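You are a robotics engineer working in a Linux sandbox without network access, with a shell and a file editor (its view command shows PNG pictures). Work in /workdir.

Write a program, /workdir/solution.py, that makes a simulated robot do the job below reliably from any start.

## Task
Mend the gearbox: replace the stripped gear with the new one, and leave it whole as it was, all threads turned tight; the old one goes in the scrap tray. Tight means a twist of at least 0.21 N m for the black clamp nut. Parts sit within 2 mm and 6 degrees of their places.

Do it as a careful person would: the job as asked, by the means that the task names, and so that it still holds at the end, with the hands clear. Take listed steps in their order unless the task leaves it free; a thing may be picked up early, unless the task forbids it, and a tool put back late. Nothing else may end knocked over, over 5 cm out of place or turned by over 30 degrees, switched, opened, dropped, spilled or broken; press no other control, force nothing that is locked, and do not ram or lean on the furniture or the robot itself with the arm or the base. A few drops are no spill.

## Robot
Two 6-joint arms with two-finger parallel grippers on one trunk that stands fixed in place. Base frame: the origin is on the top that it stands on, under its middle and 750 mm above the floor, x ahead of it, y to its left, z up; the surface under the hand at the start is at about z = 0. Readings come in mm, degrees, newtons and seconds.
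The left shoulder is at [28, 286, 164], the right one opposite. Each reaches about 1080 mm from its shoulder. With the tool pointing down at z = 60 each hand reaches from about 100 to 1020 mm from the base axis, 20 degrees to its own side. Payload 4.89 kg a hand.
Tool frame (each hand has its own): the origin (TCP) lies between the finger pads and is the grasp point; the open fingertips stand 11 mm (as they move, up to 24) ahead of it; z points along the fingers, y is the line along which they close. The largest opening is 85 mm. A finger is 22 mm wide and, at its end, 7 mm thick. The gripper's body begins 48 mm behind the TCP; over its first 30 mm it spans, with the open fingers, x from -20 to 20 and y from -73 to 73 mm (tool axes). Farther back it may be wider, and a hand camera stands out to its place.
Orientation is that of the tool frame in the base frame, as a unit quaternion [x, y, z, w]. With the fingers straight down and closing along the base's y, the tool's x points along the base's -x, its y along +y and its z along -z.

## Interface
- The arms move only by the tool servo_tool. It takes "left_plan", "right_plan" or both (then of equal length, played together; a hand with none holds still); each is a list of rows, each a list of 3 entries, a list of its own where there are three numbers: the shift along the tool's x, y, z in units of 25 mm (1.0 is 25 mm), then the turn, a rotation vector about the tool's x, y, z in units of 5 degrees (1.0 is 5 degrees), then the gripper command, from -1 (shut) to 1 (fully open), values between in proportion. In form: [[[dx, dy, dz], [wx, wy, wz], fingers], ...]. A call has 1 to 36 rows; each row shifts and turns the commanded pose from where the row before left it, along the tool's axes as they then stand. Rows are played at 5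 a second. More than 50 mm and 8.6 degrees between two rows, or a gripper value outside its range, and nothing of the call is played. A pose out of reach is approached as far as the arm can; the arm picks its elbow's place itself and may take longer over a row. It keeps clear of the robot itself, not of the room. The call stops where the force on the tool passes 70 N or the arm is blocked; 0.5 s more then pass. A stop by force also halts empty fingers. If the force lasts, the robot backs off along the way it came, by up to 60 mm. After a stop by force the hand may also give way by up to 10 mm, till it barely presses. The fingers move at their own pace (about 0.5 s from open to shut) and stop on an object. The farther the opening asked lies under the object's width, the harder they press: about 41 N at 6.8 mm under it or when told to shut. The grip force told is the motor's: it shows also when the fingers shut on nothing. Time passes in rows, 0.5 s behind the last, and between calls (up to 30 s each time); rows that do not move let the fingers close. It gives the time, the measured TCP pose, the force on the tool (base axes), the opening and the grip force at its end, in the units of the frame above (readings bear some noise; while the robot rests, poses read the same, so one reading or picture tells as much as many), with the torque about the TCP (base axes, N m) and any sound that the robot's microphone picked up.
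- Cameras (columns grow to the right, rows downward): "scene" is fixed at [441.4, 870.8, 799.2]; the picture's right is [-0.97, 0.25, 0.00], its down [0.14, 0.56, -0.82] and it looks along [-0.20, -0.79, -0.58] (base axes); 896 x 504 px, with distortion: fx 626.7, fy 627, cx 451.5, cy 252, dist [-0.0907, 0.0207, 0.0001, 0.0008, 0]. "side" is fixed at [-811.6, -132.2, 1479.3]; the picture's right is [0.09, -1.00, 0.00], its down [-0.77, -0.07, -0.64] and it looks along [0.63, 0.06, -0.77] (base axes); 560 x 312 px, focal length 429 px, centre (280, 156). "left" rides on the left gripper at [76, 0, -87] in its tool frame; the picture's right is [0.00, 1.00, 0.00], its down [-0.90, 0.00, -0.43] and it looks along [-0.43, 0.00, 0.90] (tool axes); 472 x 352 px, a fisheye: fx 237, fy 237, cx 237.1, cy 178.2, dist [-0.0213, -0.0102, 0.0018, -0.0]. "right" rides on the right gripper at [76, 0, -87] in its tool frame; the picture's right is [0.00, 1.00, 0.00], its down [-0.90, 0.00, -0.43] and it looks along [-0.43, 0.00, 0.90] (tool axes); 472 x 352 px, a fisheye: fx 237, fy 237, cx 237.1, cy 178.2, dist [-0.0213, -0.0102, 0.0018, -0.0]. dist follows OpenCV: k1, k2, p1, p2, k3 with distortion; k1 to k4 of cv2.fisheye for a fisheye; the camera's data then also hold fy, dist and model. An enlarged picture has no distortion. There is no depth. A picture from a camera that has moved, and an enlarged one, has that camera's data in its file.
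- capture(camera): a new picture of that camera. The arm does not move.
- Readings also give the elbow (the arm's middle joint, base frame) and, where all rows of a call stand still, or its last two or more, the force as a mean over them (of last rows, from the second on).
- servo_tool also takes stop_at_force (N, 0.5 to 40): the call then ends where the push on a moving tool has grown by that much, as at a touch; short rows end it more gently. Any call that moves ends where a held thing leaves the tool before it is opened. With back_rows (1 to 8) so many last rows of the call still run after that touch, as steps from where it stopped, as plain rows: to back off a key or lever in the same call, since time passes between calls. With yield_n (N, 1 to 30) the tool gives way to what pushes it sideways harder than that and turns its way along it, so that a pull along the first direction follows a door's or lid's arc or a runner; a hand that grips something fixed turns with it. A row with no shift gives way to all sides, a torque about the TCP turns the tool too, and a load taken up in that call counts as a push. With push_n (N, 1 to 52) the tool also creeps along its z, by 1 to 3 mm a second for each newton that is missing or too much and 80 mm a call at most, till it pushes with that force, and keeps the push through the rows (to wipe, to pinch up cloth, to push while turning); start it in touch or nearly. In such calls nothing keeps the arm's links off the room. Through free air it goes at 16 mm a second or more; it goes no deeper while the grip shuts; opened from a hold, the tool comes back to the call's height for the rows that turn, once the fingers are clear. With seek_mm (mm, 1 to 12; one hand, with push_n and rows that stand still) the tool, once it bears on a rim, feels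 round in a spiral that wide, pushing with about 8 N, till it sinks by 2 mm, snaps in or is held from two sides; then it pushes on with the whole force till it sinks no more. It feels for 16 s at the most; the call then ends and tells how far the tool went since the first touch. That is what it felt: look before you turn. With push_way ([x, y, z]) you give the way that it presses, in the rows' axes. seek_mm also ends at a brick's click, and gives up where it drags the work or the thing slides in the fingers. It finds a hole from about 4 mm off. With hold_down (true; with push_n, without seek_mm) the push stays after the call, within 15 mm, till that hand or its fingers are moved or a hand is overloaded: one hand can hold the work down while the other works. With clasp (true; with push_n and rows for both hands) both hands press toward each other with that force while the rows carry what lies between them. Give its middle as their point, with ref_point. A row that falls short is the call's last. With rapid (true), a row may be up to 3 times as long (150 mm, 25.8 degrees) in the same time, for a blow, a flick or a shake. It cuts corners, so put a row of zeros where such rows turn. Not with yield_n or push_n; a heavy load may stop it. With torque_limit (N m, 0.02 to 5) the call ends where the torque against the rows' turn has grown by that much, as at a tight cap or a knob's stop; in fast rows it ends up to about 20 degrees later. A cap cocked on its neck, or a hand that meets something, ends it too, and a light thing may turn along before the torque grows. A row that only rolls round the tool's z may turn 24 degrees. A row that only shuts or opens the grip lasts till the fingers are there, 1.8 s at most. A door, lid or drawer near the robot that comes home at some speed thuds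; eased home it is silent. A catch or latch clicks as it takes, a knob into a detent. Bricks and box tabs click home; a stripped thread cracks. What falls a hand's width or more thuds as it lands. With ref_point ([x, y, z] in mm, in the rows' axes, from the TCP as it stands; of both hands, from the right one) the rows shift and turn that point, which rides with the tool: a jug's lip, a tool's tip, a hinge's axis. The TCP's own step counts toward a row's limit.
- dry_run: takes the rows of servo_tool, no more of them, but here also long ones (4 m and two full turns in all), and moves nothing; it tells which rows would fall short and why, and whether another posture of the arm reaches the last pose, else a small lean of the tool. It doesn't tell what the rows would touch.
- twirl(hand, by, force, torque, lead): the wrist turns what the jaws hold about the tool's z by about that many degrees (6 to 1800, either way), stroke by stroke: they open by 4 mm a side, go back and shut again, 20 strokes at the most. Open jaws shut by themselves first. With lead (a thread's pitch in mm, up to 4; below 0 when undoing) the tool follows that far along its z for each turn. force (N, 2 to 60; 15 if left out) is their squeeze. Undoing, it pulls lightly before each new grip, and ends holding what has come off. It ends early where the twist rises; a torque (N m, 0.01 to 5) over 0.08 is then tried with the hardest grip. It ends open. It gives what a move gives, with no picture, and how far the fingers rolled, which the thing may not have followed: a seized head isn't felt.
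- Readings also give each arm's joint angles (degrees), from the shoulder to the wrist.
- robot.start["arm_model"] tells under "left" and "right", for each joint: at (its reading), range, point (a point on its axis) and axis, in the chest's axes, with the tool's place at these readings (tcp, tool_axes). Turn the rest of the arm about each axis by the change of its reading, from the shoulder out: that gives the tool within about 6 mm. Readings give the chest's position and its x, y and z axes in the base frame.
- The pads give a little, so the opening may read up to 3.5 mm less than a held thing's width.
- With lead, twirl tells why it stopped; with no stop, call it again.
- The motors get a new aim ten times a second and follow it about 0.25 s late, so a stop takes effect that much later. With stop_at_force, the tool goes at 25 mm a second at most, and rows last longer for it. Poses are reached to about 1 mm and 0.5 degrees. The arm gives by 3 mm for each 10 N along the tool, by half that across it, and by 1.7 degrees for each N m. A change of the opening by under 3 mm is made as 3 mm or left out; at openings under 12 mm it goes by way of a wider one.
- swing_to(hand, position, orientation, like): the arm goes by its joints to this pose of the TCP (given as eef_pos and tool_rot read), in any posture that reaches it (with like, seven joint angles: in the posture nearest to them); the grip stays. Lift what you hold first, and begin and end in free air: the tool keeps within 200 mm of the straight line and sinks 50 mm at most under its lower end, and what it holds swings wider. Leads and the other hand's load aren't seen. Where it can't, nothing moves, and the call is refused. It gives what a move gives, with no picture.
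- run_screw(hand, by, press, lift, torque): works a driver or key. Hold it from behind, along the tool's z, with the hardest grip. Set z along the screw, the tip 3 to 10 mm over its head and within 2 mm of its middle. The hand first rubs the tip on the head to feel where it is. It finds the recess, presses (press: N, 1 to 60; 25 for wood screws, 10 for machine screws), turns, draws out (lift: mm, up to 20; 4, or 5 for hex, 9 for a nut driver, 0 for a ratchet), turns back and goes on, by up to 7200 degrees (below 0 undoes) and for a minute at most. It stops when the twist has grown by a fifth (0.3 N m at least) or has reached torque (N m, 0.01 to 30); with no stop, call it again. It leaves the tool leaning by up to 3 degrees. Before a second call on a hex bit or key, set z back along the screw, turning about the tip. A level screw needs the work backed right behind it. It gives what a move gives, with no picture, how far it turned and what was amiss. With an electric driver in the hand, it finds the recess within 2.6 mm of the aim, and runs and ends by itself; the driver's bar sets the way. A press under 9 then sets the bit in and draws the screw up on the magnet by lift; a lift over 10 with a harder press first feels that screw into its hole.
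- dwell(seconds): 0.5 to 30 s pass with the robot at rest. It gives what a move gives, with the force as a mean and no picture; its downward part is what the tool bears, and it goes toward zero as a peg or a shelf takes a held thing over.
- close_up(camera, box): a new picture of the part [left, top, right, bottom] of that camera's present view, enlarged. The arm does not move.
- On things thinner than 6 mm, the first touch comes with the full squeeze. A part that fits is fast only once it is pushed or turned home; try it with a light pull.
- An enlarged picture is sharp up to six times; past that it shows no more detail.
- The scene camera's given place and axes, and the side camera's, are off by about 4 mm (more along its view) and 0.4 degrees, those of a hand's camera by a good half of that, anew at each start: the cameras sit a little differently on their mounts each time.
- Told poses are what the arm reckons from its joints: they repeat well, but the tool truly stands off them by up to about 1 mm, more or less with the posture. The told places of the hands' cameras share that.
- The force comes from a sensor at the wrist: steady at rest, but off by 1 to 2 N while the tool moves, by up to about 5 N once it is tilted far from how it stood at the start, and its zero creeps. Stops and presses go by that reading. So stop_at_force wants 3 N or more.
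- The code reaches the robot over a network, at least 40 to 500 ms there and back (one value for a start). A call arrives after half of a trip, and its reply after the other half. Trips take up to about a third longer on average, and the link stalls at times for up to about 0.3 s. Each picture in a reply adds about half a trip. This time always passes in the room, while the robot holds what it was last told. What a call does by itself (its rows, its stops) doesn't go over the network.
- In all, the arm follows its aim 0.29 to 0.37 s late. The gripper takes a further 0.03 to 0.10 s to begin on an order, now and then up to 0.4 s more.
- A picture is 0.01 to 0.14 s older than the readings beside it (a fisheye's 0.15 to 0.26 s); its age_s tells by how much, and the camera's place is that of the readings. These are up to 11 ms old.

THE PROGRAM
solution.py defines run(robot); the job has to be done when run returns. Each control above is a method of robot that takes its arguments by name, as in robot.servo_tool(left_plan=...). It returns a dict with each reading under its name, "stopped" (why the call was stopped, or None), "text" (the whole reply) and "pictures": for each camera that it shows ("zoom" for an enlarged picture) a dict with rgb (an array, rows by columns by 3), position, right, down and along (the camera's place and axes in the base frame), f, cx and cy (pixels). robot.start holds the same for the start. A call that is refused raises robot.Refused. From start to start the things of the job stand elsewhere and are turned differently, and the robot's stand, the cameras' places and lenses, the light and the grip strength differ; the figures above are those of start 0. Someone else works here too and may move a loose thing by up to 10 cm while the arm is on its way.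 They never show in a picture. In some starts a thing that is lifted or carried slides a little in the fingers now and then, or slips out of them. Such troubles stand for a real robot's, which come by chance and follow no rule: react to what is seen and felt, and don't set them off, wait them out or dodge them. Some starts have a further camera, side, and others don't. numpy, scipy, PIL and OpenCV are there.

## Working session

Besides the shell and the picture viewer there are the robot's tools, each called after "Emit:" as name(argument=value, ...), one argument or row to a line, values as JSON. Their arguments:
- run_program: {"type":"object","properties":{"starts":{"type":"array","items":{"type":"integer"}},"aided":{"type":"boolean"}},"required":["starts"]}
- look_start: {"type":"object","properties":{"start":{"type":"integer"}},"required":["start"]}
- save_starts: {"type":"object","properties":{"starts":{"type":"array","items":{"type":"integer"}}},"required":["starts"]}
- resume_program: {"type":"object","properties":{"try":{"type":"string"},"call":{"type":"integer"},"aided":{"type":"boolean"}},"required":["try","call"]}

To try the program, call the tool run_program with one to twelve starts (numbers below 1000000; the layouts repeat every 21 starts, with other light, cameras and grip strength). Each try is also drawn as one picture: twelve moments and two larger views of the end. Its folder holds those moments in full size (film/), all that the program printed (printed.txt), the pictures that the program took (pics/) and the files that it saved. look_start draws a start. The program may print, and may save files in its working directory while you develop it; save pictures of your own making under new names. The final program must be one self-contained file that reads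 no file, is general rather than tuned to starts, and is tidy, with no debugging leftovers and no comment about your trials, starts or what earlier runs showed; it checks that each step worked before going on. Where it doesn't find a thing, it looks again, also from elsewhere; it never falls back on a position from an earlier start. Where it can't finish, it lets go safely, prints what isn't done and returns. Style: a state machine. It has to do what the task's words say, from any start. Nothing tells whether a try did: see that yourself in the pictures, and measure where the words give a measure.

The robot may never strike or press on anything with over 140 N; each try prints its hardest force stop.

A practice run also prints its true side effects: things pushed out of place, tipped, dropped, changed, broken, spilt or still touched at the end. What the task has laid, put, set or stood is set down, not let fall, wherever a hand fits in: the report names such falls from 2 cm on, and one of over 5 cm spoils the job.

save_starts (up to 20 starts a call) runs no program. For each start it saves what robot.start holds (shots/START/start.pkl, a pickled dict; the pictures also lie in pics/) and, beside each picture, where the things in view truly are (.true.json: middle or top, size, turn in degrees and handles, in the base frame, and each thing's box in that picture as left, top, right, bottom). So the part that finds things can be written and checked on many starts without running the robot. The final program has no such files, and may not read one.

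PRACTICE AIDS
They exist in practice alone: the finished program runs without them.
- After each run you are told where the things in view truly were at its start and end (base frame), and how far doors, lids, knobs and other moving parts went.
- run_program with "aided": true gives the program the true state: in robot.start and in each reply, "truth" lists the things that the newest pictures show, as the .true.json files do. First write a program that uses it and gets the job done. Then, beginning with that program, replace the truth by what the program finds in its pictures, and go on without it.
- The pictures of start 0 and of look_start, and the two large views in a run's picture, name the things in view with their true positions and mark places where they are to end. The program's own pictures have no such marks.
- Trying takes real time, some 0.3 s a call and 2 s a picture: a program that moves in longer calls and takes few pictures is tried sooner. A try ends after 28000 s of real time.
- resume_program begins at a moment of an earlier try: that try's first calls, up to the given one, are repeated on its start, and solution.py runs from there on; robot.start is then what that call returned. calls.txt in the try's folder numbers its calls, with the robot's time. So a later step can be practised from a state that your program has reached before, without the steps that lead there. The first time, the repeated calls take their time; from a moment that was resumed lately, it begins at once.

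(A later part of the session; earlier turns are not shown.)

```bash
cd /workdir && cat src/h_eyes.py && cat ed.py st.sh build.sh mockall.sh
```

```text
# ---------------------------------------------------------------------------------------------- finding things

ON_SHAFT, LEVEL = (0.5, 0.5, 0, 0, 0, 2), (2, 2, 0, 0, 0, 2)
IN_FINGERS, ANYHOW = (1, 1, 0.5, 0.5, 0.5, 2), (4, 4, 4, 15, 15, 3)
SURE = 0.33


def sweep(span, outline, step):
    """Turns that cover a span finely enough for a search with this step."""
    count = int(np.radians(span) * length(outline[:, 0, :2]).max() / (1.6 * step)) + 1
    count = 7 * (count // 7 + 1) if count > 3 else count
    return (np.arange(count) - (count - 1) / 2) * span / count


def locate(view, outline, guess, half, span, leeway=LEVEL):
    """Finds an outline within `half` of a guess and within a span of turns; gives how well it agrees, and its pose."""
    step = max(0.45, 1.1 / view.scale(guess[:3, 3]), half / 150, span * length(outline[:, 0]).max() / 24000)
    pose = search([view], outline, guess, half, step, sweep(span, outline, step))[0][1]
    pose = fit([view], outline, pose, leeway)
    return agreement(view, outline, pose), pose


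def best_of(results):
    return max(results, key=lambda result: result[0])


def locate_in_depth(view, outline, guess, half, span):
    """Like locate, for a camera whose place along its view is not well known."""
    step = length(view.eye - carried(guess, outline[:, 0].mean(0))) / 70
    heights = np.linspace(-12, 12, int(24 / step) + 2)
    return best_of(locate(view, outline, raised(guess, z), half, span, (2, 2, step, 0, 0, 2)) for z in heights)


def polish(views, part, pose):
    """Fits a part to several views; gives the weight of the evidence, the agreement and the pose."""
    outline = part.all_round
    for reach, reaches in ((4, (1.5, 1.5, 1) if part.toothed else (4, 3, 2)), (2, (1, 1, 0.7, 0.5))):
        pose, agreeing = triangulate(screened(views, part.screens(pose)), outline, pose, reach)
        pose = fit(screened(agreeing, part.screens(pose)), outline, pose, ANYHOW, reaches)
    views = screened(agreeing, part.screens(pose))
    shares = np.array([agreement(view, outline, pose) for view in views])
    return shares @ np.sqrt([len(visible(view, outline, pose)) for view in views]), shares.mean(), pose


def refine(views, part, guess):
    """Like polish, from a rough pose whose turn about the part's axis is not known."""
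    pose = guess if part.toothed else fit(views, part.rims, guess, ANYHOW, (3, 2, 2))
    if part.period:
        squareness = [view.sees(pose[:3, 3]) * abs(unit(view.eye - pose[:3, 3]) @ pose[:3, 2]) for view in views]
        view = views[np.argmax(squareness)]
        pose = locate(view, part.all_round, pose, 4, part.period, ANYHOW)[1]
    return polish(views, part, pose)


def lookalikes(part, pose):
    """Poses that are easily taken for this one: turned over about its widest face, or tipped another way."""
    face = max(part.discs)[1]
    axes = [pose[:3, 2], -pose[:3, 2], *directions(2 if part.period else 16)]
    return [shift(*carried(pose, face * UP)) @ tipping(UP, axis) @ shift(z=-z) for axis in axes for z in (0, face)]


def likely_poses(views, part, expected, centre, half, step):
    """Tries an expected pose and those that a hunt through a box yields, then the lookalikes of the best."""
    found = [polish(views, part, expected)]
    guesses = hunt(views, part.rims, part.toothed, centre, half, step)
    for count in (3, 1, 0):
        found = sorted(found + [refine(views, part, guess) for guess in guesses], key=lambda entry: -entry[0])
        guesses = [guess for _, _, pose in found[:count] for guess in lookalikes(part, pose)]
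    return found


def red_area(view, points):
    """Marks the red points of a grid; a dull red, as of a reflection, does not count."""
    r, g, b = np.moveaxis(view.sample(view.tone, points), -1, 0)
    red = (r - g > 0.45) & (g - b < 0.3 * (r - g)) & view.sees(points)
    return red & (r - g > 0.6 * np.median((r - g)[red])) if red.any() else red


def red_tray(views, centre, half):
    """The pose of the largest red area, if a gear fits into it."""
    points = grid([*centre[:2], 10], half, 3)
    red = ndimage.binary_fill_holes(np.any([red_area(view, points) for view in views], 0))
    depth = 3 * ndimage.distance_transform_edt(red)
    if depth.max() < 45:
        return None
    areas = ndimage.label(depth > 30)[0]
    (x, y), (long, wide), angle = cv2.minAreaRect(points[areas == areas.flat[depth.argmax()], :2].astype(np.float32))
    return upright([x, y, 0], angle + 90 * (wide > long))


class Eyes:
    """Keeps the bench up to date from the hand cameras' pictures."""

    def __init__(self, bench, room, planner):
        self.bench, self.room, self.planner = bench, room, planner
        self.overviews = []

    def overlook(self, hand):
        self.overviews.append(hand.look())
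        self.room.add(self.overviews[-1])

    def guesses(self, thing):
        """The likeliest poses of the gearbox or of the spares tray in the overviews."""
        middle, half = shift(x=300), (300, 820)
        if thing is self.bench.case:
            found = search(self.overviews, self.bench.case_sketch(), middle, half, 3, np.arange(0, 360, 4), 3)
            return [pose for _, pose in found]

        def is_light(pose):
            points = grid(pose[:3, 3], 30, 10)
            return any(view.sample(view.tone, points).mean() > np.median(view.tone[table_in(view)])
                       for view in self.overviews if view.sees(points).all())

        outline = np.vstack([thing.outline, circle(29, 10)])
        found = search(self.overviews, outline, middle, half, 3, np.arange(0, 180, 3), 8)
        return sorted((pose for _, pose in found), key=lambda pose: not is_light(pose))

    def vantages(self, point, slant=0.0):
        """Takes a hand to look down on a point from high above, each time from another side."""
        views = list(itertools.product(range(0, 360, 30), (15, 0, -15)))
        tools = np.array([pointing_down(point, yaw, lean) @ shift(14, 0, -300) for yaw, lean in views])
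        leans, taken = np.array([0.6 * abs(15 - lean - slant) for _, lean in views]), []
        for _ in range(5):
            options = []
            for hand in self.planner.hands:
                costs = self.planner.costs(hand, tools[:, None], hand.tips(), travelling=True) + leans
                costs += self.planner.effort(hand, hand.aim, tools) + 4 * slant * (not hand.calibrated)
                costs += sum(60 * np.maximum(tools[:, :3, 0] @ side, 0) for side in taken)
                options.append((-costs.min(), hand, tools[costs.argmin()]))
            merit, hand, tool = best_of(options)
            if merit == -np.inf or len(taken) == 3:
                return
            self.planner.make_way(hand, [tool])
            if self.planner.gets_to(hand, tool):
                taken.append(tool[:3, 0])
                yield hand

    def find(self, thing, guess, tries=3):
        """Looks from high above for a thing that stands upright around a guessed pose. Tells whether it is there."""
        point = guess[:3, 3] + thing.size[2] / 2 * UP
        for hand in itertools.islice(self.vantages(point), tries):
            if thing is self.bench.scrap:
                pose = red_tray([hand.look()], point, 240)
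                if pose is not None:
                    thing.pose = pose
                    return True
                continue
            view = hand.look_at(point, 170)
            if thing is self.bench.case:
                found = search([view], self.bench.case_sketch(), guess, 130, 2, np.arange(0, 360, 3))[0][1]
                outline = self.bench.case_outline(with_gears=False)
            else:
                outline, step = thing.outline, 2.0 if thing is self.bench.cover else 0.8
                found = search([view], outline, guess, 135, step, sweep(thing.period, outline, step))[0][1]
            view = hand.look_at(carried(found, outline[:, 0].mean(0)), thing.size[0] / 2 + 15)
            share, pose = locate_in_depth(view, outline, found, 8, thing.play)
            pose = raised(pose, guess[2, 3] - pose[2, 3])
            if share > SURE and not self.is_another(thing, pose):
                self.note(thing, pose)
                return True
        return False

    def is_another(self, thing, pose):
        """Tells whether what was taken for a thing at this pose is one of the known parts."""
        if thing not in self.bench.parts or thing is self.bench.cover:
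            return False
        others = [part for part in self.bench.parts if part is not thing and part in self.bench.standing()]
        return any(length(part.centre(part.pose) - thing.centre(pose)) < 11 for part in others)

    def sightings(self, part, guess, centre, half, step):
        """Looks into a box from three sides. Gives the agreement and the pose of what may be the part, best first."""
        reach = min(1.2 * half[0] + part.size[0] / 2, 200)
        views = [hand.look_at(centre, reach) for hand in self.vantages(centre, slant=25)]
        distinct = []
        for _, share, pose in likely_poses(views, part, guess, centre, half, step) if views else []:
            possible = carried(pose, part.all_round[:, 0])[:, 2].min() > -5 and not self.is_another(part, pose)
            if possible and all(apart(pose, other) > 25 for _, other in distinct):
                distinct.append((share, pose))
        return distinct

    def seek(self, part, point):
        """Looks for a part that lies anyhow around a point, or has fallen onto its seat. Tells whether it is there."""
        seat = self.bench.seats(part)[0]
        for _, guess in self.sightings(part, seat, np.array([*point[:2], 52]), (150, 150, 54), 3.0)[:3]:
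            for share, pose in self.sightings(part, guess, part.centre(guess), (24, 24, 24), 1.5)[:1]:
                if share > part.least_likeness:
                    part.pose = pose
                    return True
        return False

    def note(self, thing, pose):
        if thing is self.bench.case:
            self.bench.move_case(pose)
        else:
            thing.pose = pose

    def calibrate(self, hand, thing):
        """Works out how the camera sits on its hand, from a thing seen at several angles of the wrist."""
        is_case = thing is self.bench.case
        outline = self.bench.case_outline(with_gears=False) if is_case else thing.outline
        home, views, poses = hand.aim, [], []
        low, high = self.planner.roll_range(hand, home)
        present = hand.posture().roll[0]
        middle = np.clip(present, low + 110, high - 110) if high - low > 220 else (low + high) / 2
        for roll in np.clip(middle + np.array([-110, 0, 110]) * (1 if present < middle else -1), low, high):
            hand.roll(roll - hand.posture().roll[0])
            hand.follow([hand.aim])
            views.append(hand.look_at(carried(thing.pose, outline[:, 0].mean(0)), thing.size[0] / 2 + 12))
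            share, pose = locate_in_depth(views[-1], outline, thing.pose, 14, thing.play)
            poses.append(pose)
            if share < 0.8 * SURE:
                raise Missing(thing)
        hand.roll(present - hand.posture().roll[0])
        hand.follow([home])
        terms = np.vstack([np.hstack([np.eye(3)[:, :2], -view.pose[:3, :3]]) for view in views])
        seen = np.concatenate([pose[:3, 3] - thing.pose[2, 3] * UP for pose in poses])
        solution, misfit = np.linalg.lstsq(terms, seen, rcond=None)[:2]
        if misfit.sum() > 6:
            raise Missing(thing)
        for view in views:
            view.pose = view.pose @ shift(*solution[2:])
        self.note(thing, upright([*solution[:2], thing.pose[2, 3]], yaw_of(poses[1])))
        for view in views:
            view.screens = self.bench.screens()
        if is_case:
            self.read_gears(views[1])
            outline = self.bench.case_outline()
        pose, error = fit(views, outline, thing.pose, LEVEL, mount_leeway=(1.5, 1.5, 1.5, 0.25, 0.25, 0.25))
        self.note(thing, pose)
        hand.mount_error, hand.calibrated = hand.mount_error @ shift(*solution[2:]) @ error, True

    def read_gears(self, view):
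        """Notes how the gears in the case are turned. One of them at least has to show on its shaft."""
        shares = []
        for part in self.bench.inside():
            if part.toothed:
                still = locate(view, part.outline, part.pose, 1.5, 0, ON_SHAFT)
                turned = locate(view, part.outline, part.pose, 1.5, part.period, ON_SHAFT)
                share, pose = turned if turned[0] > still[0] + 0.05 else still
                shares.append(share)
                if share > 0.6 * SURE:
                    part.pose = upright(part.pose[:3, 3], yaw_of(pose))
        if max(shares) < SURE:
            raise Missing(self.bench.case)

    def sight_case(self, hand):
        """Measures the gearbox from close by: roughly by its rim, then finely by the gears in it."""
        bench, case = self.bench, self.bench.case
        view = hand.look_at(carried(case.pose, [-8, 0, 76]), 88)
        share, pose = locate(view, bench.case_outline(with_gears=False), case.pose, 14, 16)
        if share < 0.6 * SURE:
            raise Missing(case)
        bench.move_case(pose)
        view.screens += bench.screens()
        bench.move_case(best_of([(SURE, pose), locate(view, bench.case_outline(), pose, 5, 0)])[1])
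        self.read_gears(view)
        bench.move_case(fit([view], bench.case_outline(), case.pose, LEVEL))

    def sight(self, hand, part):
        """Measures a part that stands under the hand."""
        bench, inside = self.bench, part.place == "case"
        if not hand.calibrated:
            self.calibrate(hand, bench.case if inside else part)
        if inside:
            self.sight_case(hand)
        view = hand.look_at(carried(part.pose, [part.middle / 2, 0, part.size[2] / 2]), min(part.size[0] / 2 + 18, 85))
        view.screens = bench.screens()
        floors = (0, bench.TRAY_FLOOR) if part.toothed and not inside else (part.pose[2, 3],)
        guesses = [raised(part.pose, floor - part.pose[2, 3]) for floor in floors]
        share, pose = best_of(locate(view, part.outline, guess, 3 if inside else 15, part.play) for guess in guesses)
        if share > SURE:
            part.pose = pose
        if share <= SURE or (inside and not bench.is_seated(part)):
            raise Missing(part)

    def sight_load(self, hand):
        """Measures how a part sits in the fingers, in which it may have slid or tipped. Gives the angle of tipping."""
        part, expected = hand.load, hand.tool @ hand.hold
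        view = hand.look_at(part.centre(expected), min(part.size[0] / 2 + 14, 80))
        view.screens = []
        outline = part.outline if hand.hold[2, 2] < -0.9 else part.all_round
        share, pose = locate(view, outline, expected, 4, min(part.period, 10), IN_FINGERS)
        found = [(SURE, expected), (share + 0.1 * (share > SURE), pose)]
        for angle in (0, 9, -9, 18, -18):
            tipped = hand.tool @ shift(z=PINCH) @ turn(y=angle) @ shift(z=-PINCH) @ hand.hold
            found += [locate(view, outline, tipped @ shift(z=-down), 8, min(part.period, 20), ANYHOW)
                      for down in np.arange(0, part.size[2] - part.bite, 3)]
            share, pose = best_of(found)
            if share > 1.4 * SURE:
                break
        hand.hold = inverse(hand.tool) @ pose
        return tilt_of(inverse(expected) @ pose)

    def sight_scrap_tray(self, hand, target):
        """Makes sure that the tray's floor reaches all round the place for the stripped gear."""
        view, points = hand.look(), grid(target[:3, 3], 110, 2)
        red, seen = red_area(view, points), view.sees(points)
        stray = ndimage.binary_opening(~ndimage.binary_fill_holes(red | ~seen), iterations=2)
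        distance = length(points - target[:3, 3])
        if distance[stray].min(initial=70) < max(42, distance[red].min(initial=70) + 5):
            raise Missing(self.bench.scrap)


def sub(f,old,new):
    s=open('/workdir/src/'+f).read(); assert s.count(old)==1,(f,old,s.count(old)); open('/workdir/src/'+f,'w').write(s.replace(old,new))
#!/bin/bash
# st.sh run_start from to : log lines between call numbers
f=$(ls -d /workdir/runs/${1/_/_start})/log.txt
awk -F/ -v a=$2 -v b=$3 '$1+0>=a && $1+0<=b' $f | sed 's/   */ /g; s/stop_at_force/saf/' | sed "s#head pan.*\]##" | cut -c1-${4:-230}
#!/bin/bash
cd /workdir; if [ "$1" = final ]; then cat src/*.py > solution.py; else cat src/*.py debug.py > solution.py; fi; python3 -m py_compile solution.py && wc -l solution.py
#!/bin/bash
cd /workdir; export OMP_NUM_THREADS=1 OPENBLAS_NUM_THREADS=1
timeout 570 python3 mock.py 13 12 11 10 17 0 9 1 2 3 > /tmp/m1.txt 2>&1 &
timeout 570 python3 mock.py 4 5 6 7 8 14 15 16 18 19 20 > /tmp/m2.txt 2>&1; wait; cat /tmp/m1.txt /tmp/m2.txt | uniq -c | cut -c6-230
```

```bash
cd /workdir && cat runs/034_start474/printed.txt | head -40; grep -n "==\|Trouble\|out of reach" runs/034_start474/log.txt | tail -60 | cut -c1-220; cat debug.py
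```

```text
aim: the left arm cannot make way
aim: the left arm cannot make way
aim: the left arm cannot make way
aim: the left arm cannot make way
run_down: the right hand has no room to turn
approach: the clamp nut is not where it was expected
unscrew: the clamp nut slipped out of the fingers
run_down: the right hand has no room to turn
approach: the clamp nut is not where it was expected
set_down: the left arm found no free way
set_down: the left arm found no free way
set_down: the clamp nut did not come to stand where it should
set_down: the clamp nut did not come to stand where it should
set_down: the clamp nut did not come to stand where it should
set_down: the clamp nut did not come to stand where it should
release: the clamp nut is not where it was expected
approach: the right arm found no free way
Not done: the clamp nut is not in its place; the clamp nut has not been tightened.
999:607/1120     l 5  (226.3 444.3 128.8) q-175 F (0.1 0.0 -0.4) T0.00 op 38.1 0.0 left hand out of reach, approached as far as the arm can: row 1 (row 1: the arm would meet the robot's body; short by 3.0 mm and 6.0 degr
1000:608/1121     l 5  (226.3 444.3 128.8) q-175 F (0.1 -0.1 -0.2) T0.00 op 38.1 0.0 left hand out of reach, approached as far as the arm can: row 1 (row 1: the arm would meet the robot's body; short by 3.0 mm and 6.0 de
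1001:609/1122     l 5  (226.3 444.3 128.8) q-175 F (0.1 -0.2 -0.3) T-0.01 op 38.1 0.1 left hand out of reach, approached as far as the arm can: row 1 (row 1: the arm would meet the robot's body; short by 3.0 mm and 6.0 d
1004:611/1124     l 2  (225.8 445.3 129.4) q-166 F (-6.8 1.9 0.5) T-0.04 op 30.1 31.3 left hand out of reach, approached as far as the arm can: row 1 (row 1: the arm would meet the robot's body; short by 0.0 mm and 9.0 d
1007:614/1127     l 2  (227.8 443.8 129.3) q-176 F (0.3 -0.1 -0.1) T0.00 op 38.1 0.1 left hand out of reach, approached as far as the arm can: row 1 (row 1: joint 6 at its end (1 is at the shoulder); short by 2.0 mm and 
1008:615/1128     l 5  (227.9 443.7 128.3) q-174 F (0.5 0.0 -0.2) T0.01 op 38.1 0.1 left hand out of reach, approached as far as the arm can: row 1 (row 1: the arm would meet the robot's body; short by 2.0 mm and 4.0 deg
1009:616/1129     l 5  (227.9 443.7 128.3) q-174 F (0.3 -0.1 -0.2) T0.01 op 38.1 0.0 left hand out of reach, approached as far as the arm can: row 1 (row 1: the arm would meet the robot's body; short by 3.0 mm and 6.0 de
1010:617/1130     l 5  (227.9 443.7 128.3) q-174 F (0.6 -0.3 0.0) T0.00 op 38.1 0.0 left hand out of reach, approached as far as the arm can: row 1 (row 1: the arm would meet the robot's body; short by 3.0 mm and 6.0 deg
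1011:618/1131     l 5  (227.9 443.7 128.3) q-174 F (0.7 -0.2 -0.1) T0.00 op 38.1 0.1 left hand out of reach, approached as far as the arm can: row 1 (row 1: the arm would meet the robot's body; short by 3.0 mm and 6.0 de
1012:619/1132     l 5  (227.9 443.7 128.3) q-174 F (0.5 0.1 0.0) T0.01 op 38.1 0.1 left hand out of reach, approached as far as the arm can: row 1 (row 1: the arm would meet the robot's body; short by 3.0 mm and 6.0 degr
1015:621/1134     l 2  (226.4 444.6 129.0) q-167 F (-3.8 4.3 -0.5) T-0.04 op 29.4 32.0 left hand out of reach, approached as far as the arm can: row 1 (row 1: the arm would meet the robot's body; short by 0.0 mm and 11.0
1018:624/1138     l 2  (228.0 443.2 129.1) q-175 F (0.0 0.1 -0.4) T0.00 op 38.4 0.0 left hand out of reach, approached as far as the arm can: row 1 (row 1: joint 6 at its end (1 is at the shoulder); short by 1.0 mm and 1
1019:625/1139     l 5  (227.2 443.9 128.9) q-175 F (0.0 -0.5 -0.3) T-0.01 op 38.4 0.0 left hand out of reach, approached as far as the arm can: row 1 (row 1: the arm would meet the robot's body; short by 2.0 mm and 5.0 d
1020:626/1140     l 5  (227.2 443.8 128.9) q-175 F (0.0 -0.4 -0.4) T-0.01 op 38.4 0.1 left hand out of reach, approached as far as the arm can: row 1 (row 1: the arm would meet the robot's body; short by 2.0 mm and 6.0 d
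1021:627/1140     l 5  (227.2 443.8 128.9) q-175 F (-0.2 -0.4 -0.4) T-0.01 op 38.4 0.0 left hand out of reach, approached as far as the arm can: row 1 (row 1: the arm would meet the robot's body; short by 3.0 mm and 6.0 
1022:628/1141     l 5  (227.2 443.8 128.9) q-175 F (0.0 -0.3 -0.4) T-0.01 op 38.4 0.1 left hand out of reach, approached as far as the arm can: row 1 (row 1: the arm would meet the robot's body; short by 3.0 mm and 6.0 d
1023:629/1142     l 5  (227.2 443.8 128.9) q-175 F (-0.1 -0.4 -0.2) T-0.01 op 38.4 0.0 left hand out of reach, approached as far as the arm can: row 1 (row 1: the arm would meet the robot's body; short by 3.0 mm and 6.0 
1026:631/1144     l 2  (226.5 444.3 129.1) q-169 F (-4.1 2.8 2.6) T-0.04 op 30.1 32.2 left hand out of reach, approached as far as the arm can: row 1 (row 1: the arm would meet the robot's body; short by 0.0 mm and 12.0 
1029:634/1148     l 2  (227.6 442.9 129.5) q-176 F (-0.3 0.4 -0.7) T0.01 op 38.7 0.0 left hand out of reach, approached as far as the arm can: row 1 (row 1: joint 6 at its end (1 is at the shoulder); short by 0.0 mm and 
1030:635/1149     l 5  (227.5 442.7 129.4) q-175 F (0.2 0.1 -0.8) T0.01 op 38.7 0.0 left hand out of reach, approached as far as the arm can: row 1 (row 1: the arm would meet the robot's body; short by 3.0 mm and 5.0 deg
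1031:636/1150     l 5  (227.5 442.7 129.4) q-175 F (0.1 0.1 -0.7) T0.00 op 38.7 0.0 left hand out of reach, approached as far as the arm can: row 1 (row 1: the arm would meet the robot's body; short by 3.0 mm and 6.0 deg
1032:637/1151     l 5  (227.5 442.7 129.4) q-175 F (0.2 0.3 -0.6) T0.01 op 38.7 0.0 left hand out of reach, approached as far as the arm can: row 1 (row 1: the arm would meet the robot's body; short by 3.0 mm and 6.0 deg
1033:638/1152     l 5  (227.5 442.7 129.4) q-175 F (0.1 0.2 -0.7) T0.00 op 38.7 0.0 left hand out of reach, approached as far as the arm can: row 1 (row 1: the arm would meet the robot's body; short by 3.0 mm and 6.0 deg
1034:639/1152     l 5  (227.5 442.7 129.4) q-175 F (0.1 0.2 -0.8) T0.01 op 38.7 0.0 left hand out of reach, approached as far as the arm can: row 1 (row 1: the arm would meet the robot's body; short by 3.0 mm and 6.0 deg
1037:641/1155     l 2  (226.6 443.8 129.9) q-169 F (-7.0 1.3 3.9) T0.03 op 30.1 31.3 left hand out of reach, approached as far as the arm can: row 1 (row 1: the arm would meet the robot's body; short by 0.0 mm and 12.0 d
1040:644/1158     l 2  (228.6 443.0 129.7) q-175 F (-0.1 -0.1 -0.6) T-0.01 op 38.4 0.1 left hand out of reach, approached as far as the arm can: row 1 (row 1: joint 6 at its end (1 is at the shoulder); short by 1.0 mm an
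1041:645/1159     l 5  (228.4 443.4 128.8) q-175 F (0.4 -0.1 -0.1) T0.00 op 38.4 0.0 left hand out of reach, approached as far as the arm can: row 1 (row 1: the arm would meet the robot's body; short by 2.0 mm and 5.0 de
1042:646/1160     l 5  (228.4 443.4 128.9) q-175 F (0.4 0.0 0.0) T-0.01 op 38.4 0.0 left hand out of reach, approached as far as the arm can: row 1 (row 1: the arm would meet the robot's body; short by 3.0 mm and 6.0 deg
1043:647/1161     l 5  (228.4 443.4 128.9) q-175 F (0.2 -0.1 0.0) T-0.01 op 38.4 0.1 left hand out of reach, approached as far as the arm can: row 1 (row 1: the arm would meet the robot's body; short by 3.0 mm and 6.0 de
1044:648/1162     l 5  (228.4 443.4 128.9) q-175 F (0.2 -0.2 0.0) T-0.01 op 38.4 0.0 left hand out of reach, approached as far as the arm can: row 1 (row 1: the arm would meet the robot's body; short by 3.0 mm and 6.0 de
1045:649/1163     l 5  (228.4 443.4 128.9) q-175 F (0.2 -0.1 0.0) T-0.01 op 38.4 0.0 left hand out of reach, approached as far as the arm can: row 1 (row 1: the arm would meet the robot's body; short by 3.0 mm and 6.0 de
1048:651/1165     l 2  (227.3 443.9 129.4) q-169 F (-7.5 7.1 0.3) T0.02 op 29.4 31.5 left hand out of reach, approached as far as the arm can: row 1 (row 1: the arm would meet the robot's body; short by 0.0 mm and 13.0 d
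1051:654/1168     l 2  (228.3 442.2 129.2) q-175 F (0.1 0.3 -0.3) T-0.01 op 38.4 0.0 left hand out of reach, approached as far as the arm can: row 1 (row 1: joint 6 at its end (1 is at the shoulder); short by 0.0 mm and 
1052:655/1169     l 5  (228.3 442.2 129.1) q-175 F (0.4 0.5 -0.2) T0.00 op 38.4 0.1 left hand out of reach, approached as far as the arm can: row 1 (row 1: the arm would meet the robot's body; short by 2.0 mm and 5.0 deg
1053:656/1170     l 5  (228.3 442.2 129.1) q-175 F (0.6 0.3 0.0) T0.00 op 38.4 0.0 left hand out of reach, approached as far as the arm can: row 1 (row 1: the arm would meet the robot's body; short by 3.0 mm and 6.0 degr
1054:657/1171     l 5  (228.3 442.2 129.1) q-175 F (0.4 0.3 0.0) T0.00 op 38.4 0.1 left hand out of reach, approached as far as the arm can: row 1 (row 1: the arm would meet the robot's body; short by 3.0 mm and 6.0 degr
1055:658/1172     l 5  (228.3 442.2 129.1) q-175 F (0.4 0.5 -0.1) T0.00 op 38.4 0.0 left hand out of reach, approached as far as the arm can: row 1 (row 1: the arm would meet the robot's body; short by 3.0 mm and 6.0 deg
1056:659/1173     l 5  (228.3 442.2 129.1) q-175 F (0.3 0.2 0.0) T-0.01 op 38.4 0.0 left hand out of reach, approached as far as the arm can: row 1 (row 1: the arm would meet the robot's body; short by 3.0 mm and 6.0 deg
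1059:661/1175     l 2  (227.7 443.0 130.0) q-168 F (-4.2 -0.5 3.5) T0.00 op 30.1 31.9 left hand out of reach, approached as far as the arm can: row 1 (row 1: the arm would meet the robot's body; short by 0.0 mm and 11.0 
1062:664/1179     l 2  (229.7 441.7 129.6) q-176 F (0.1 0.3 -0.3) T0.00 op 38.1 0.1 left hand out of reach, approached as far as the arm can: row 1 (row 1: joint 6 at its end (1 is at the shoulder); short by 1.0 mm and 1
1063:665/1180     l 5  (229.6 441.7 129.5) q-174 F (0.1 -0.2 0.2) T0.00 op 38.1 0.0 left hand out of reach, approached as far as the arm can: row 1 (row 1: the arm would meet the robot's body; short by 2.0 mm and 4.0 deg
1064:666/1181     l 4  (229.6 441.7 129.5) q-174 F (0.2 -0.3 0.1) T0.00 op 38.1 0.1 left hand out of reach, approached as far as the arm can: row 1 (row 1: the arm would meet the robot's body; short by 5.0 mm and 8.0 deg
1065:667/1182     l 4  (229.6 441.7 129.5) q-174 F (0.3 -0.3 0.0) T0.00 op 38.1 0.0 left hand out of reach, approached as far as the arm can: row 1 (row 1: the arm would meet the robot's body; short by 5.0 mm and 8.0 deg
1066:668/1183     l 4  (229.6 441.7 129.5) q-174 F (0.0 -0.2 0.0) T0.00 op 38.1 0.1 left hand out of reach, approached as far as the arm can: row 1 (row 1: the arm would meet the robot's body; short by 5.0 mm and 8.0 deg
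1067:669/1184     l 4  (229.6 441.7 129.5) q-174 F (0.4 -0.3 0.3) T-0.01 op 38.1 0.1 left hand out of reach, approached as far as the arm can: row 1 (row 1: the arm would meet the robot's body; short by 5.0 mm and 8.0 de
1070:671/1186     l 2  (228.2 442.8 130.2) q-170 F (-2.9 1.7 2.8) T-0.02 op 30.1 32.1 left hand out of reach, approached as far as the arm can: row 1 (row 1: the arm would meet the robot's body; short by 0.0 mm and 15.0 
1073:674/1190     l 2  (229.7 441.3 130.7) q-175 F (-0.1 0.3 -0.1) T0.00 op 38.1 0.2 left hand out of reach, approached as far as the arm can: row 1 (row 1: joint 6 at its end (1 is at the shoulder); short by 1.0 mm and 
1074:675/1190     l 5  (229.6 441.0 129.5) q-174 F (-0.2 0.2 0.1) T0.00 op 38.1 0.0 left hand out of reach, approached as far as the arm can: row 1 (row 1: the arm would meet the robot's body; short by 2.0 mm and 4.0 deg
1075:676/1191     l 4  (229.6 441.0 129.6) q-174 F (-0.3 0.2 -0.3) T0.00 op 38.1 0.1 left hand out of reach, approached as far as the arm can: row 1 (row 1: the arm would meet the robot's body; short by 5.0 mm and 8.0 de
1076:677/1192     l 4  (229.6 441.0 129.6) q-174 F (0.2 -0.1 -0.1) T0.00 op 38.1 0.1 left hand out of reach, approached as far as the arm can: row 1 (row 1: the arm would meet the robot's body; short by 5.0 mm and 8.0 de
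1077:678/1193     l 4  (229.6 441.0 129.6) q-174 F (0.0 0.0 -0.2) T0.00 op 38.1 0.1 left hand out of reach, approached as far as the arm can: row 1 (row 1: the arm would meet the robot's body; short by 5.0 mm and 8.0 deg
1078:679/1194     l 4  (229.6 441.0 129.6) q-174 F (0.0 0.1 -0.2) T0.00 op 38.1 0.1 left hand out of reach, approached as far as the arm can: row 1 (row 1: the arm would meet the robot's body; short by 5.0 mm and 8.0 deg
1081:681/1196     l 2  (228.7 442.1 130.3) q-170 F (-3.3 1.4 2.6) T0.00 op 29.4 31.4 left hand out of reach, approached as far as the arm can: row 1 (row 1: the arm would meet the robot's body; short by 0.0 mm and 15.0 d
1084:684/1200     l 2  (230.8 440.9 130.1) q-175 F (0.3 0.3 -0.3) T0.00 op 38.4 0.0 left hand out of reach, approached as far as the arm can: row 1 (row 1: joint 6 at its end (1 is at the shoulder); short by 1.0 mm and 1
1085:685/1201     l 5  (230.0 441.6 129.1) q-174 F (0.4 0.5 -0.3) T0.01 op 38.4 0.1 left hand out of reach, approached as far as the arm can: row 1 (row 1: the arm would meet the robot's body; short by 2.0 mm and 4.0 deg
1086:686/1202     l 4  (230.0 441.6 129.1) q-174 F (0.2 0.5 -0.1) T0.01 op 38.4 0.1 left hand out of reach, approached as far as the arm can: row 1 (row 1: the arm would meet the robot's body; short by 4.0 mm and 8.0 deg
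1087:687/1203     l 4  (230.0 441.6 129.1) q-174 F (0.4 0.6 -0.2) T0.01 op 38.4 0.1 left hand out of reach, approached as far as the arm can: row 1 (row 1: the arm would meet the robot's body; short by 4.0 mm and 8.0 deg
1088:688/1204     l 4  (230.0 441.6 129.1) q-174 F (0.4 0.4 -0.1) T0.00 op 38.4 0.1 left hand out of reach, approached as far as the arm can: row 1 (row 1: the arm would meet the robot's body; short by 4.0 mm and 8.0 deg
1089:689/1204     l 4  (230.0 441.6 129.1) q-174 F (0.4 0.6 -0.1) T0.01 op 38.4 0.1 left hand out of reach, approached as far as the arm can: row 1 (row 1: the arm would meet the robot's body; short by 4.0 mm and 8.0 deg
1092:691/1206     l 2  (228.7 442.6 130.0) q-169 F (-5.6 4.6 -0.4) T-0.02 op 30.1 30.9 left hand out of reach, approached as far as the arm can: row 1 (row 1: the arm would meet the robot's body; short by 0.0 mm and 14.0


# ======================= development wrapper
import builtins, pickle, time as _time, os as _os, traceback as _tb
_T={'t':0.0,'n':0,'pic':0,'truth':{}, 'cpu':_time.process_time()}
def log(*a):
    with open('log.txt','a') as f: builtins.print('%d/%.0f'%(_T['n'],_T['t']),*a,file=f)
def print(*a):
    log('PRINT',*a); builtins.print(*a)
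def _f(v,n=1): return '('+' '.join('%.*f'%(n,x) for x in v)+')'
def _ps(T): return '%s y%.1f t%.1f'%(_f(T[:3,3]),yaw_of(T),tilt_of(T))
class _Robot:
    def __init__(s,r): s._r=r; s.start=r.start; s.Refused=r.Refused
    def __getattr__(s,name):
        f=getattr(s._r,name)
        def g(**k):
            o=f(**k); _T['n']+=1; _T['t']=o.get('time') or _T['t']
            if name=='servo_tool':
                h='left' if 'left_plan' in k else 'right'
                log('   ',h[0],len(k[h+'_plan']),{a:b for a,b in k.items() if 'plan' not in a and a!='push_way'} or '',_f(o[h+'_eef_pos']),'q%.0f'%o[h+'_joint angles'][6],'F',_f(o[h+'_wrist_force']),'T%.2f'%o[h+'_wrist_torque'][2],'op',o[h+'_opening'],o[h+'_finger_force'],
                    *[l.replace("the force on the tool changed by as much as was asked; the commanded pose now lies on the row's line, as far along as the tool got",'touch')[:260] for l in o['text'].split('\n') if not l.startswith(('time','left_','right_','chest','right joints','left joints'))])
            if name=='dry_run' and 'fall short' in o['text']: log('    DRY',o['text'][:200])
            if o.get('truth'): _T['truth']={t['name']:t for t in o['truth']}
            return o
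        return g
_N={'gearbox':'gearbox case','pinion':'brass pinion','output gear':'orange output gear','cover':'clear gearbox cover','clamp nut':'black clamp nut'}
def _err(th,pose=None):
    t=_T['truth'].get(_N.get(th.name,th.name)); pose=th.pose if pose is None else pose
    if not t or pose is None: return ''
    return 'err %s y%.0f truetilt %s'%(_f(carried(pose,[th.middle,0,th.size[2]/2])-t['centre']),wrap(yaw_of(pose)-t['yaw'],th.period or 1e-3),t['tilt'])
def _wrap(cls,name,after=None,before=None):
    f=getattr(cls,name)
    def g(*a,**k):
        if before: before(*a,**k)
        r=f(*a,**k)
        if after: after(r,*a,**k)
        return r
    g.__name__=name; setattr(cls,name,g)
def _saveview(v,hand,*a):
    _T['pic']+=1; v.id=_T['pic']
    pickle.dump(dict(data=v.data,err=hand.mount_error,tool=v.tool,opening=v.opening,truth=_T['truth'],hand=hand.name,load=hand.load and hand.load.name,hold=hand.hold,
        things={t.name:(t.pose,getattr(t,'place',None)) for t in [_T['m'].bench.case,_T['m'].bench.scrap,_T['m'].bench.spares]+_T['m'].bench.parts},state=_T.get('state'),part=_T['m'].part and _T['m'].part.name),open('v%03d.pkl'%v.id,'wb'))
_wrap(Hand,'look',_saveview); _wrap(Hand,'look_at',_saveview)
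_locate=locate
def locate(view,outline,guess,*a,**k):
    r=_locate(view,outline,guess,*a,**k)
    if not _T.get('quiet'): log('      loc v%s n%d share %.2f'%(getattr(view,'id','?'),len(outline),r[0]),_ps(r[1]),'d',_f(r[1][:3,3]-guess[:3,3]),'%.1f'%wrap(yaw_of(r[1])-yaw_of(guess)))
    return r
_wrap(Eyes,'sight',lambda r,s,h,p,*a,**k:log('  sight',p.name,r,_ps(p.pose),_err(p)))
_wrap(Eyes,'sight_case',lambda r,s,h,*a,**k:log('  sight_case',r,_ps(s.bench.case.pose),_err(s.bench.case)))
_wrap(Eyes,'sight_load',lambda r,s,h:log('  sight_load','%.1f'%r,'hold',_f(h.hold[:3,3]),_ps(h.tool@h.hold),_err(h.load,h.tool@h.hold)))
_wrap(Eyes,'find',lambda r,s,t,*a,**k:log('  find',t.name,r,t.pose is not None and _ps(t.pose),_err(t)))
_wrap(Eyes,'calibrate',lambda r,s,h,t:log('  calibrate',h.name,r,_f(h.mount_error[:3,3],2),_f(turn_of(h.mount_error),2),_err(t)))
_wrap(Hand,'settle',lambda r,h,g,*a:log('    settle',_f(h.tool[:3,3]-g[:3,3],2),_f(turn_of(inverse(g)@h.tool),2)))
_wrap(Mender,'sink',lambda r,m:log('  sink height %.1f'%m.height()))
def _quiet(*a): _T['quiet']=True
def _sightings(r,s,p,*a): _T['quiet']=False; log('  sightings',p.name,'v%d'%_T['pic'],*['| %.2f %s %s'%(x,_ps(q),_err(p,q)) for x,q in r[:2]])
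_wrap(Eyes,'sightings',_sightings,_quiet)
_wrap(Bench,'sort_in',lambda r,b,p:log('  sort_in',p.name,p.place,_ps(p.pose),_err(p)))
_wrap(Mender,'plan',lambda r,m,h:log('  plan',m.hand.name,'lean',m.grasp.lean,'w',m.grasp.width,_ps(r),'taker',m.taker and m.taker.name))
def _enter(n):
    def f(s,*a):
        _T['state']=n; log('STATE',n,s.part and s.part.name,s.goal,s.hand and s.hand.name,'cpu%.0f'%(_time.process_time()-_T['cpu']))
    return f
for _n in STATES if 'STATES' in globals() else 'survey identify approach take unscrew lift hand_over set_down release aim seat catch_thread tighten run_down recover withdraw search'.split():
    if hasattr(Mender,_n): _wrap(Mender,_n,before=_enter(_n))
def run(robot):
    try:
        m=_T['m']=Mender(_Robot(robot)); m.run()
    except Exception: log(_tb.format_exc()); raise
    log('END')
```

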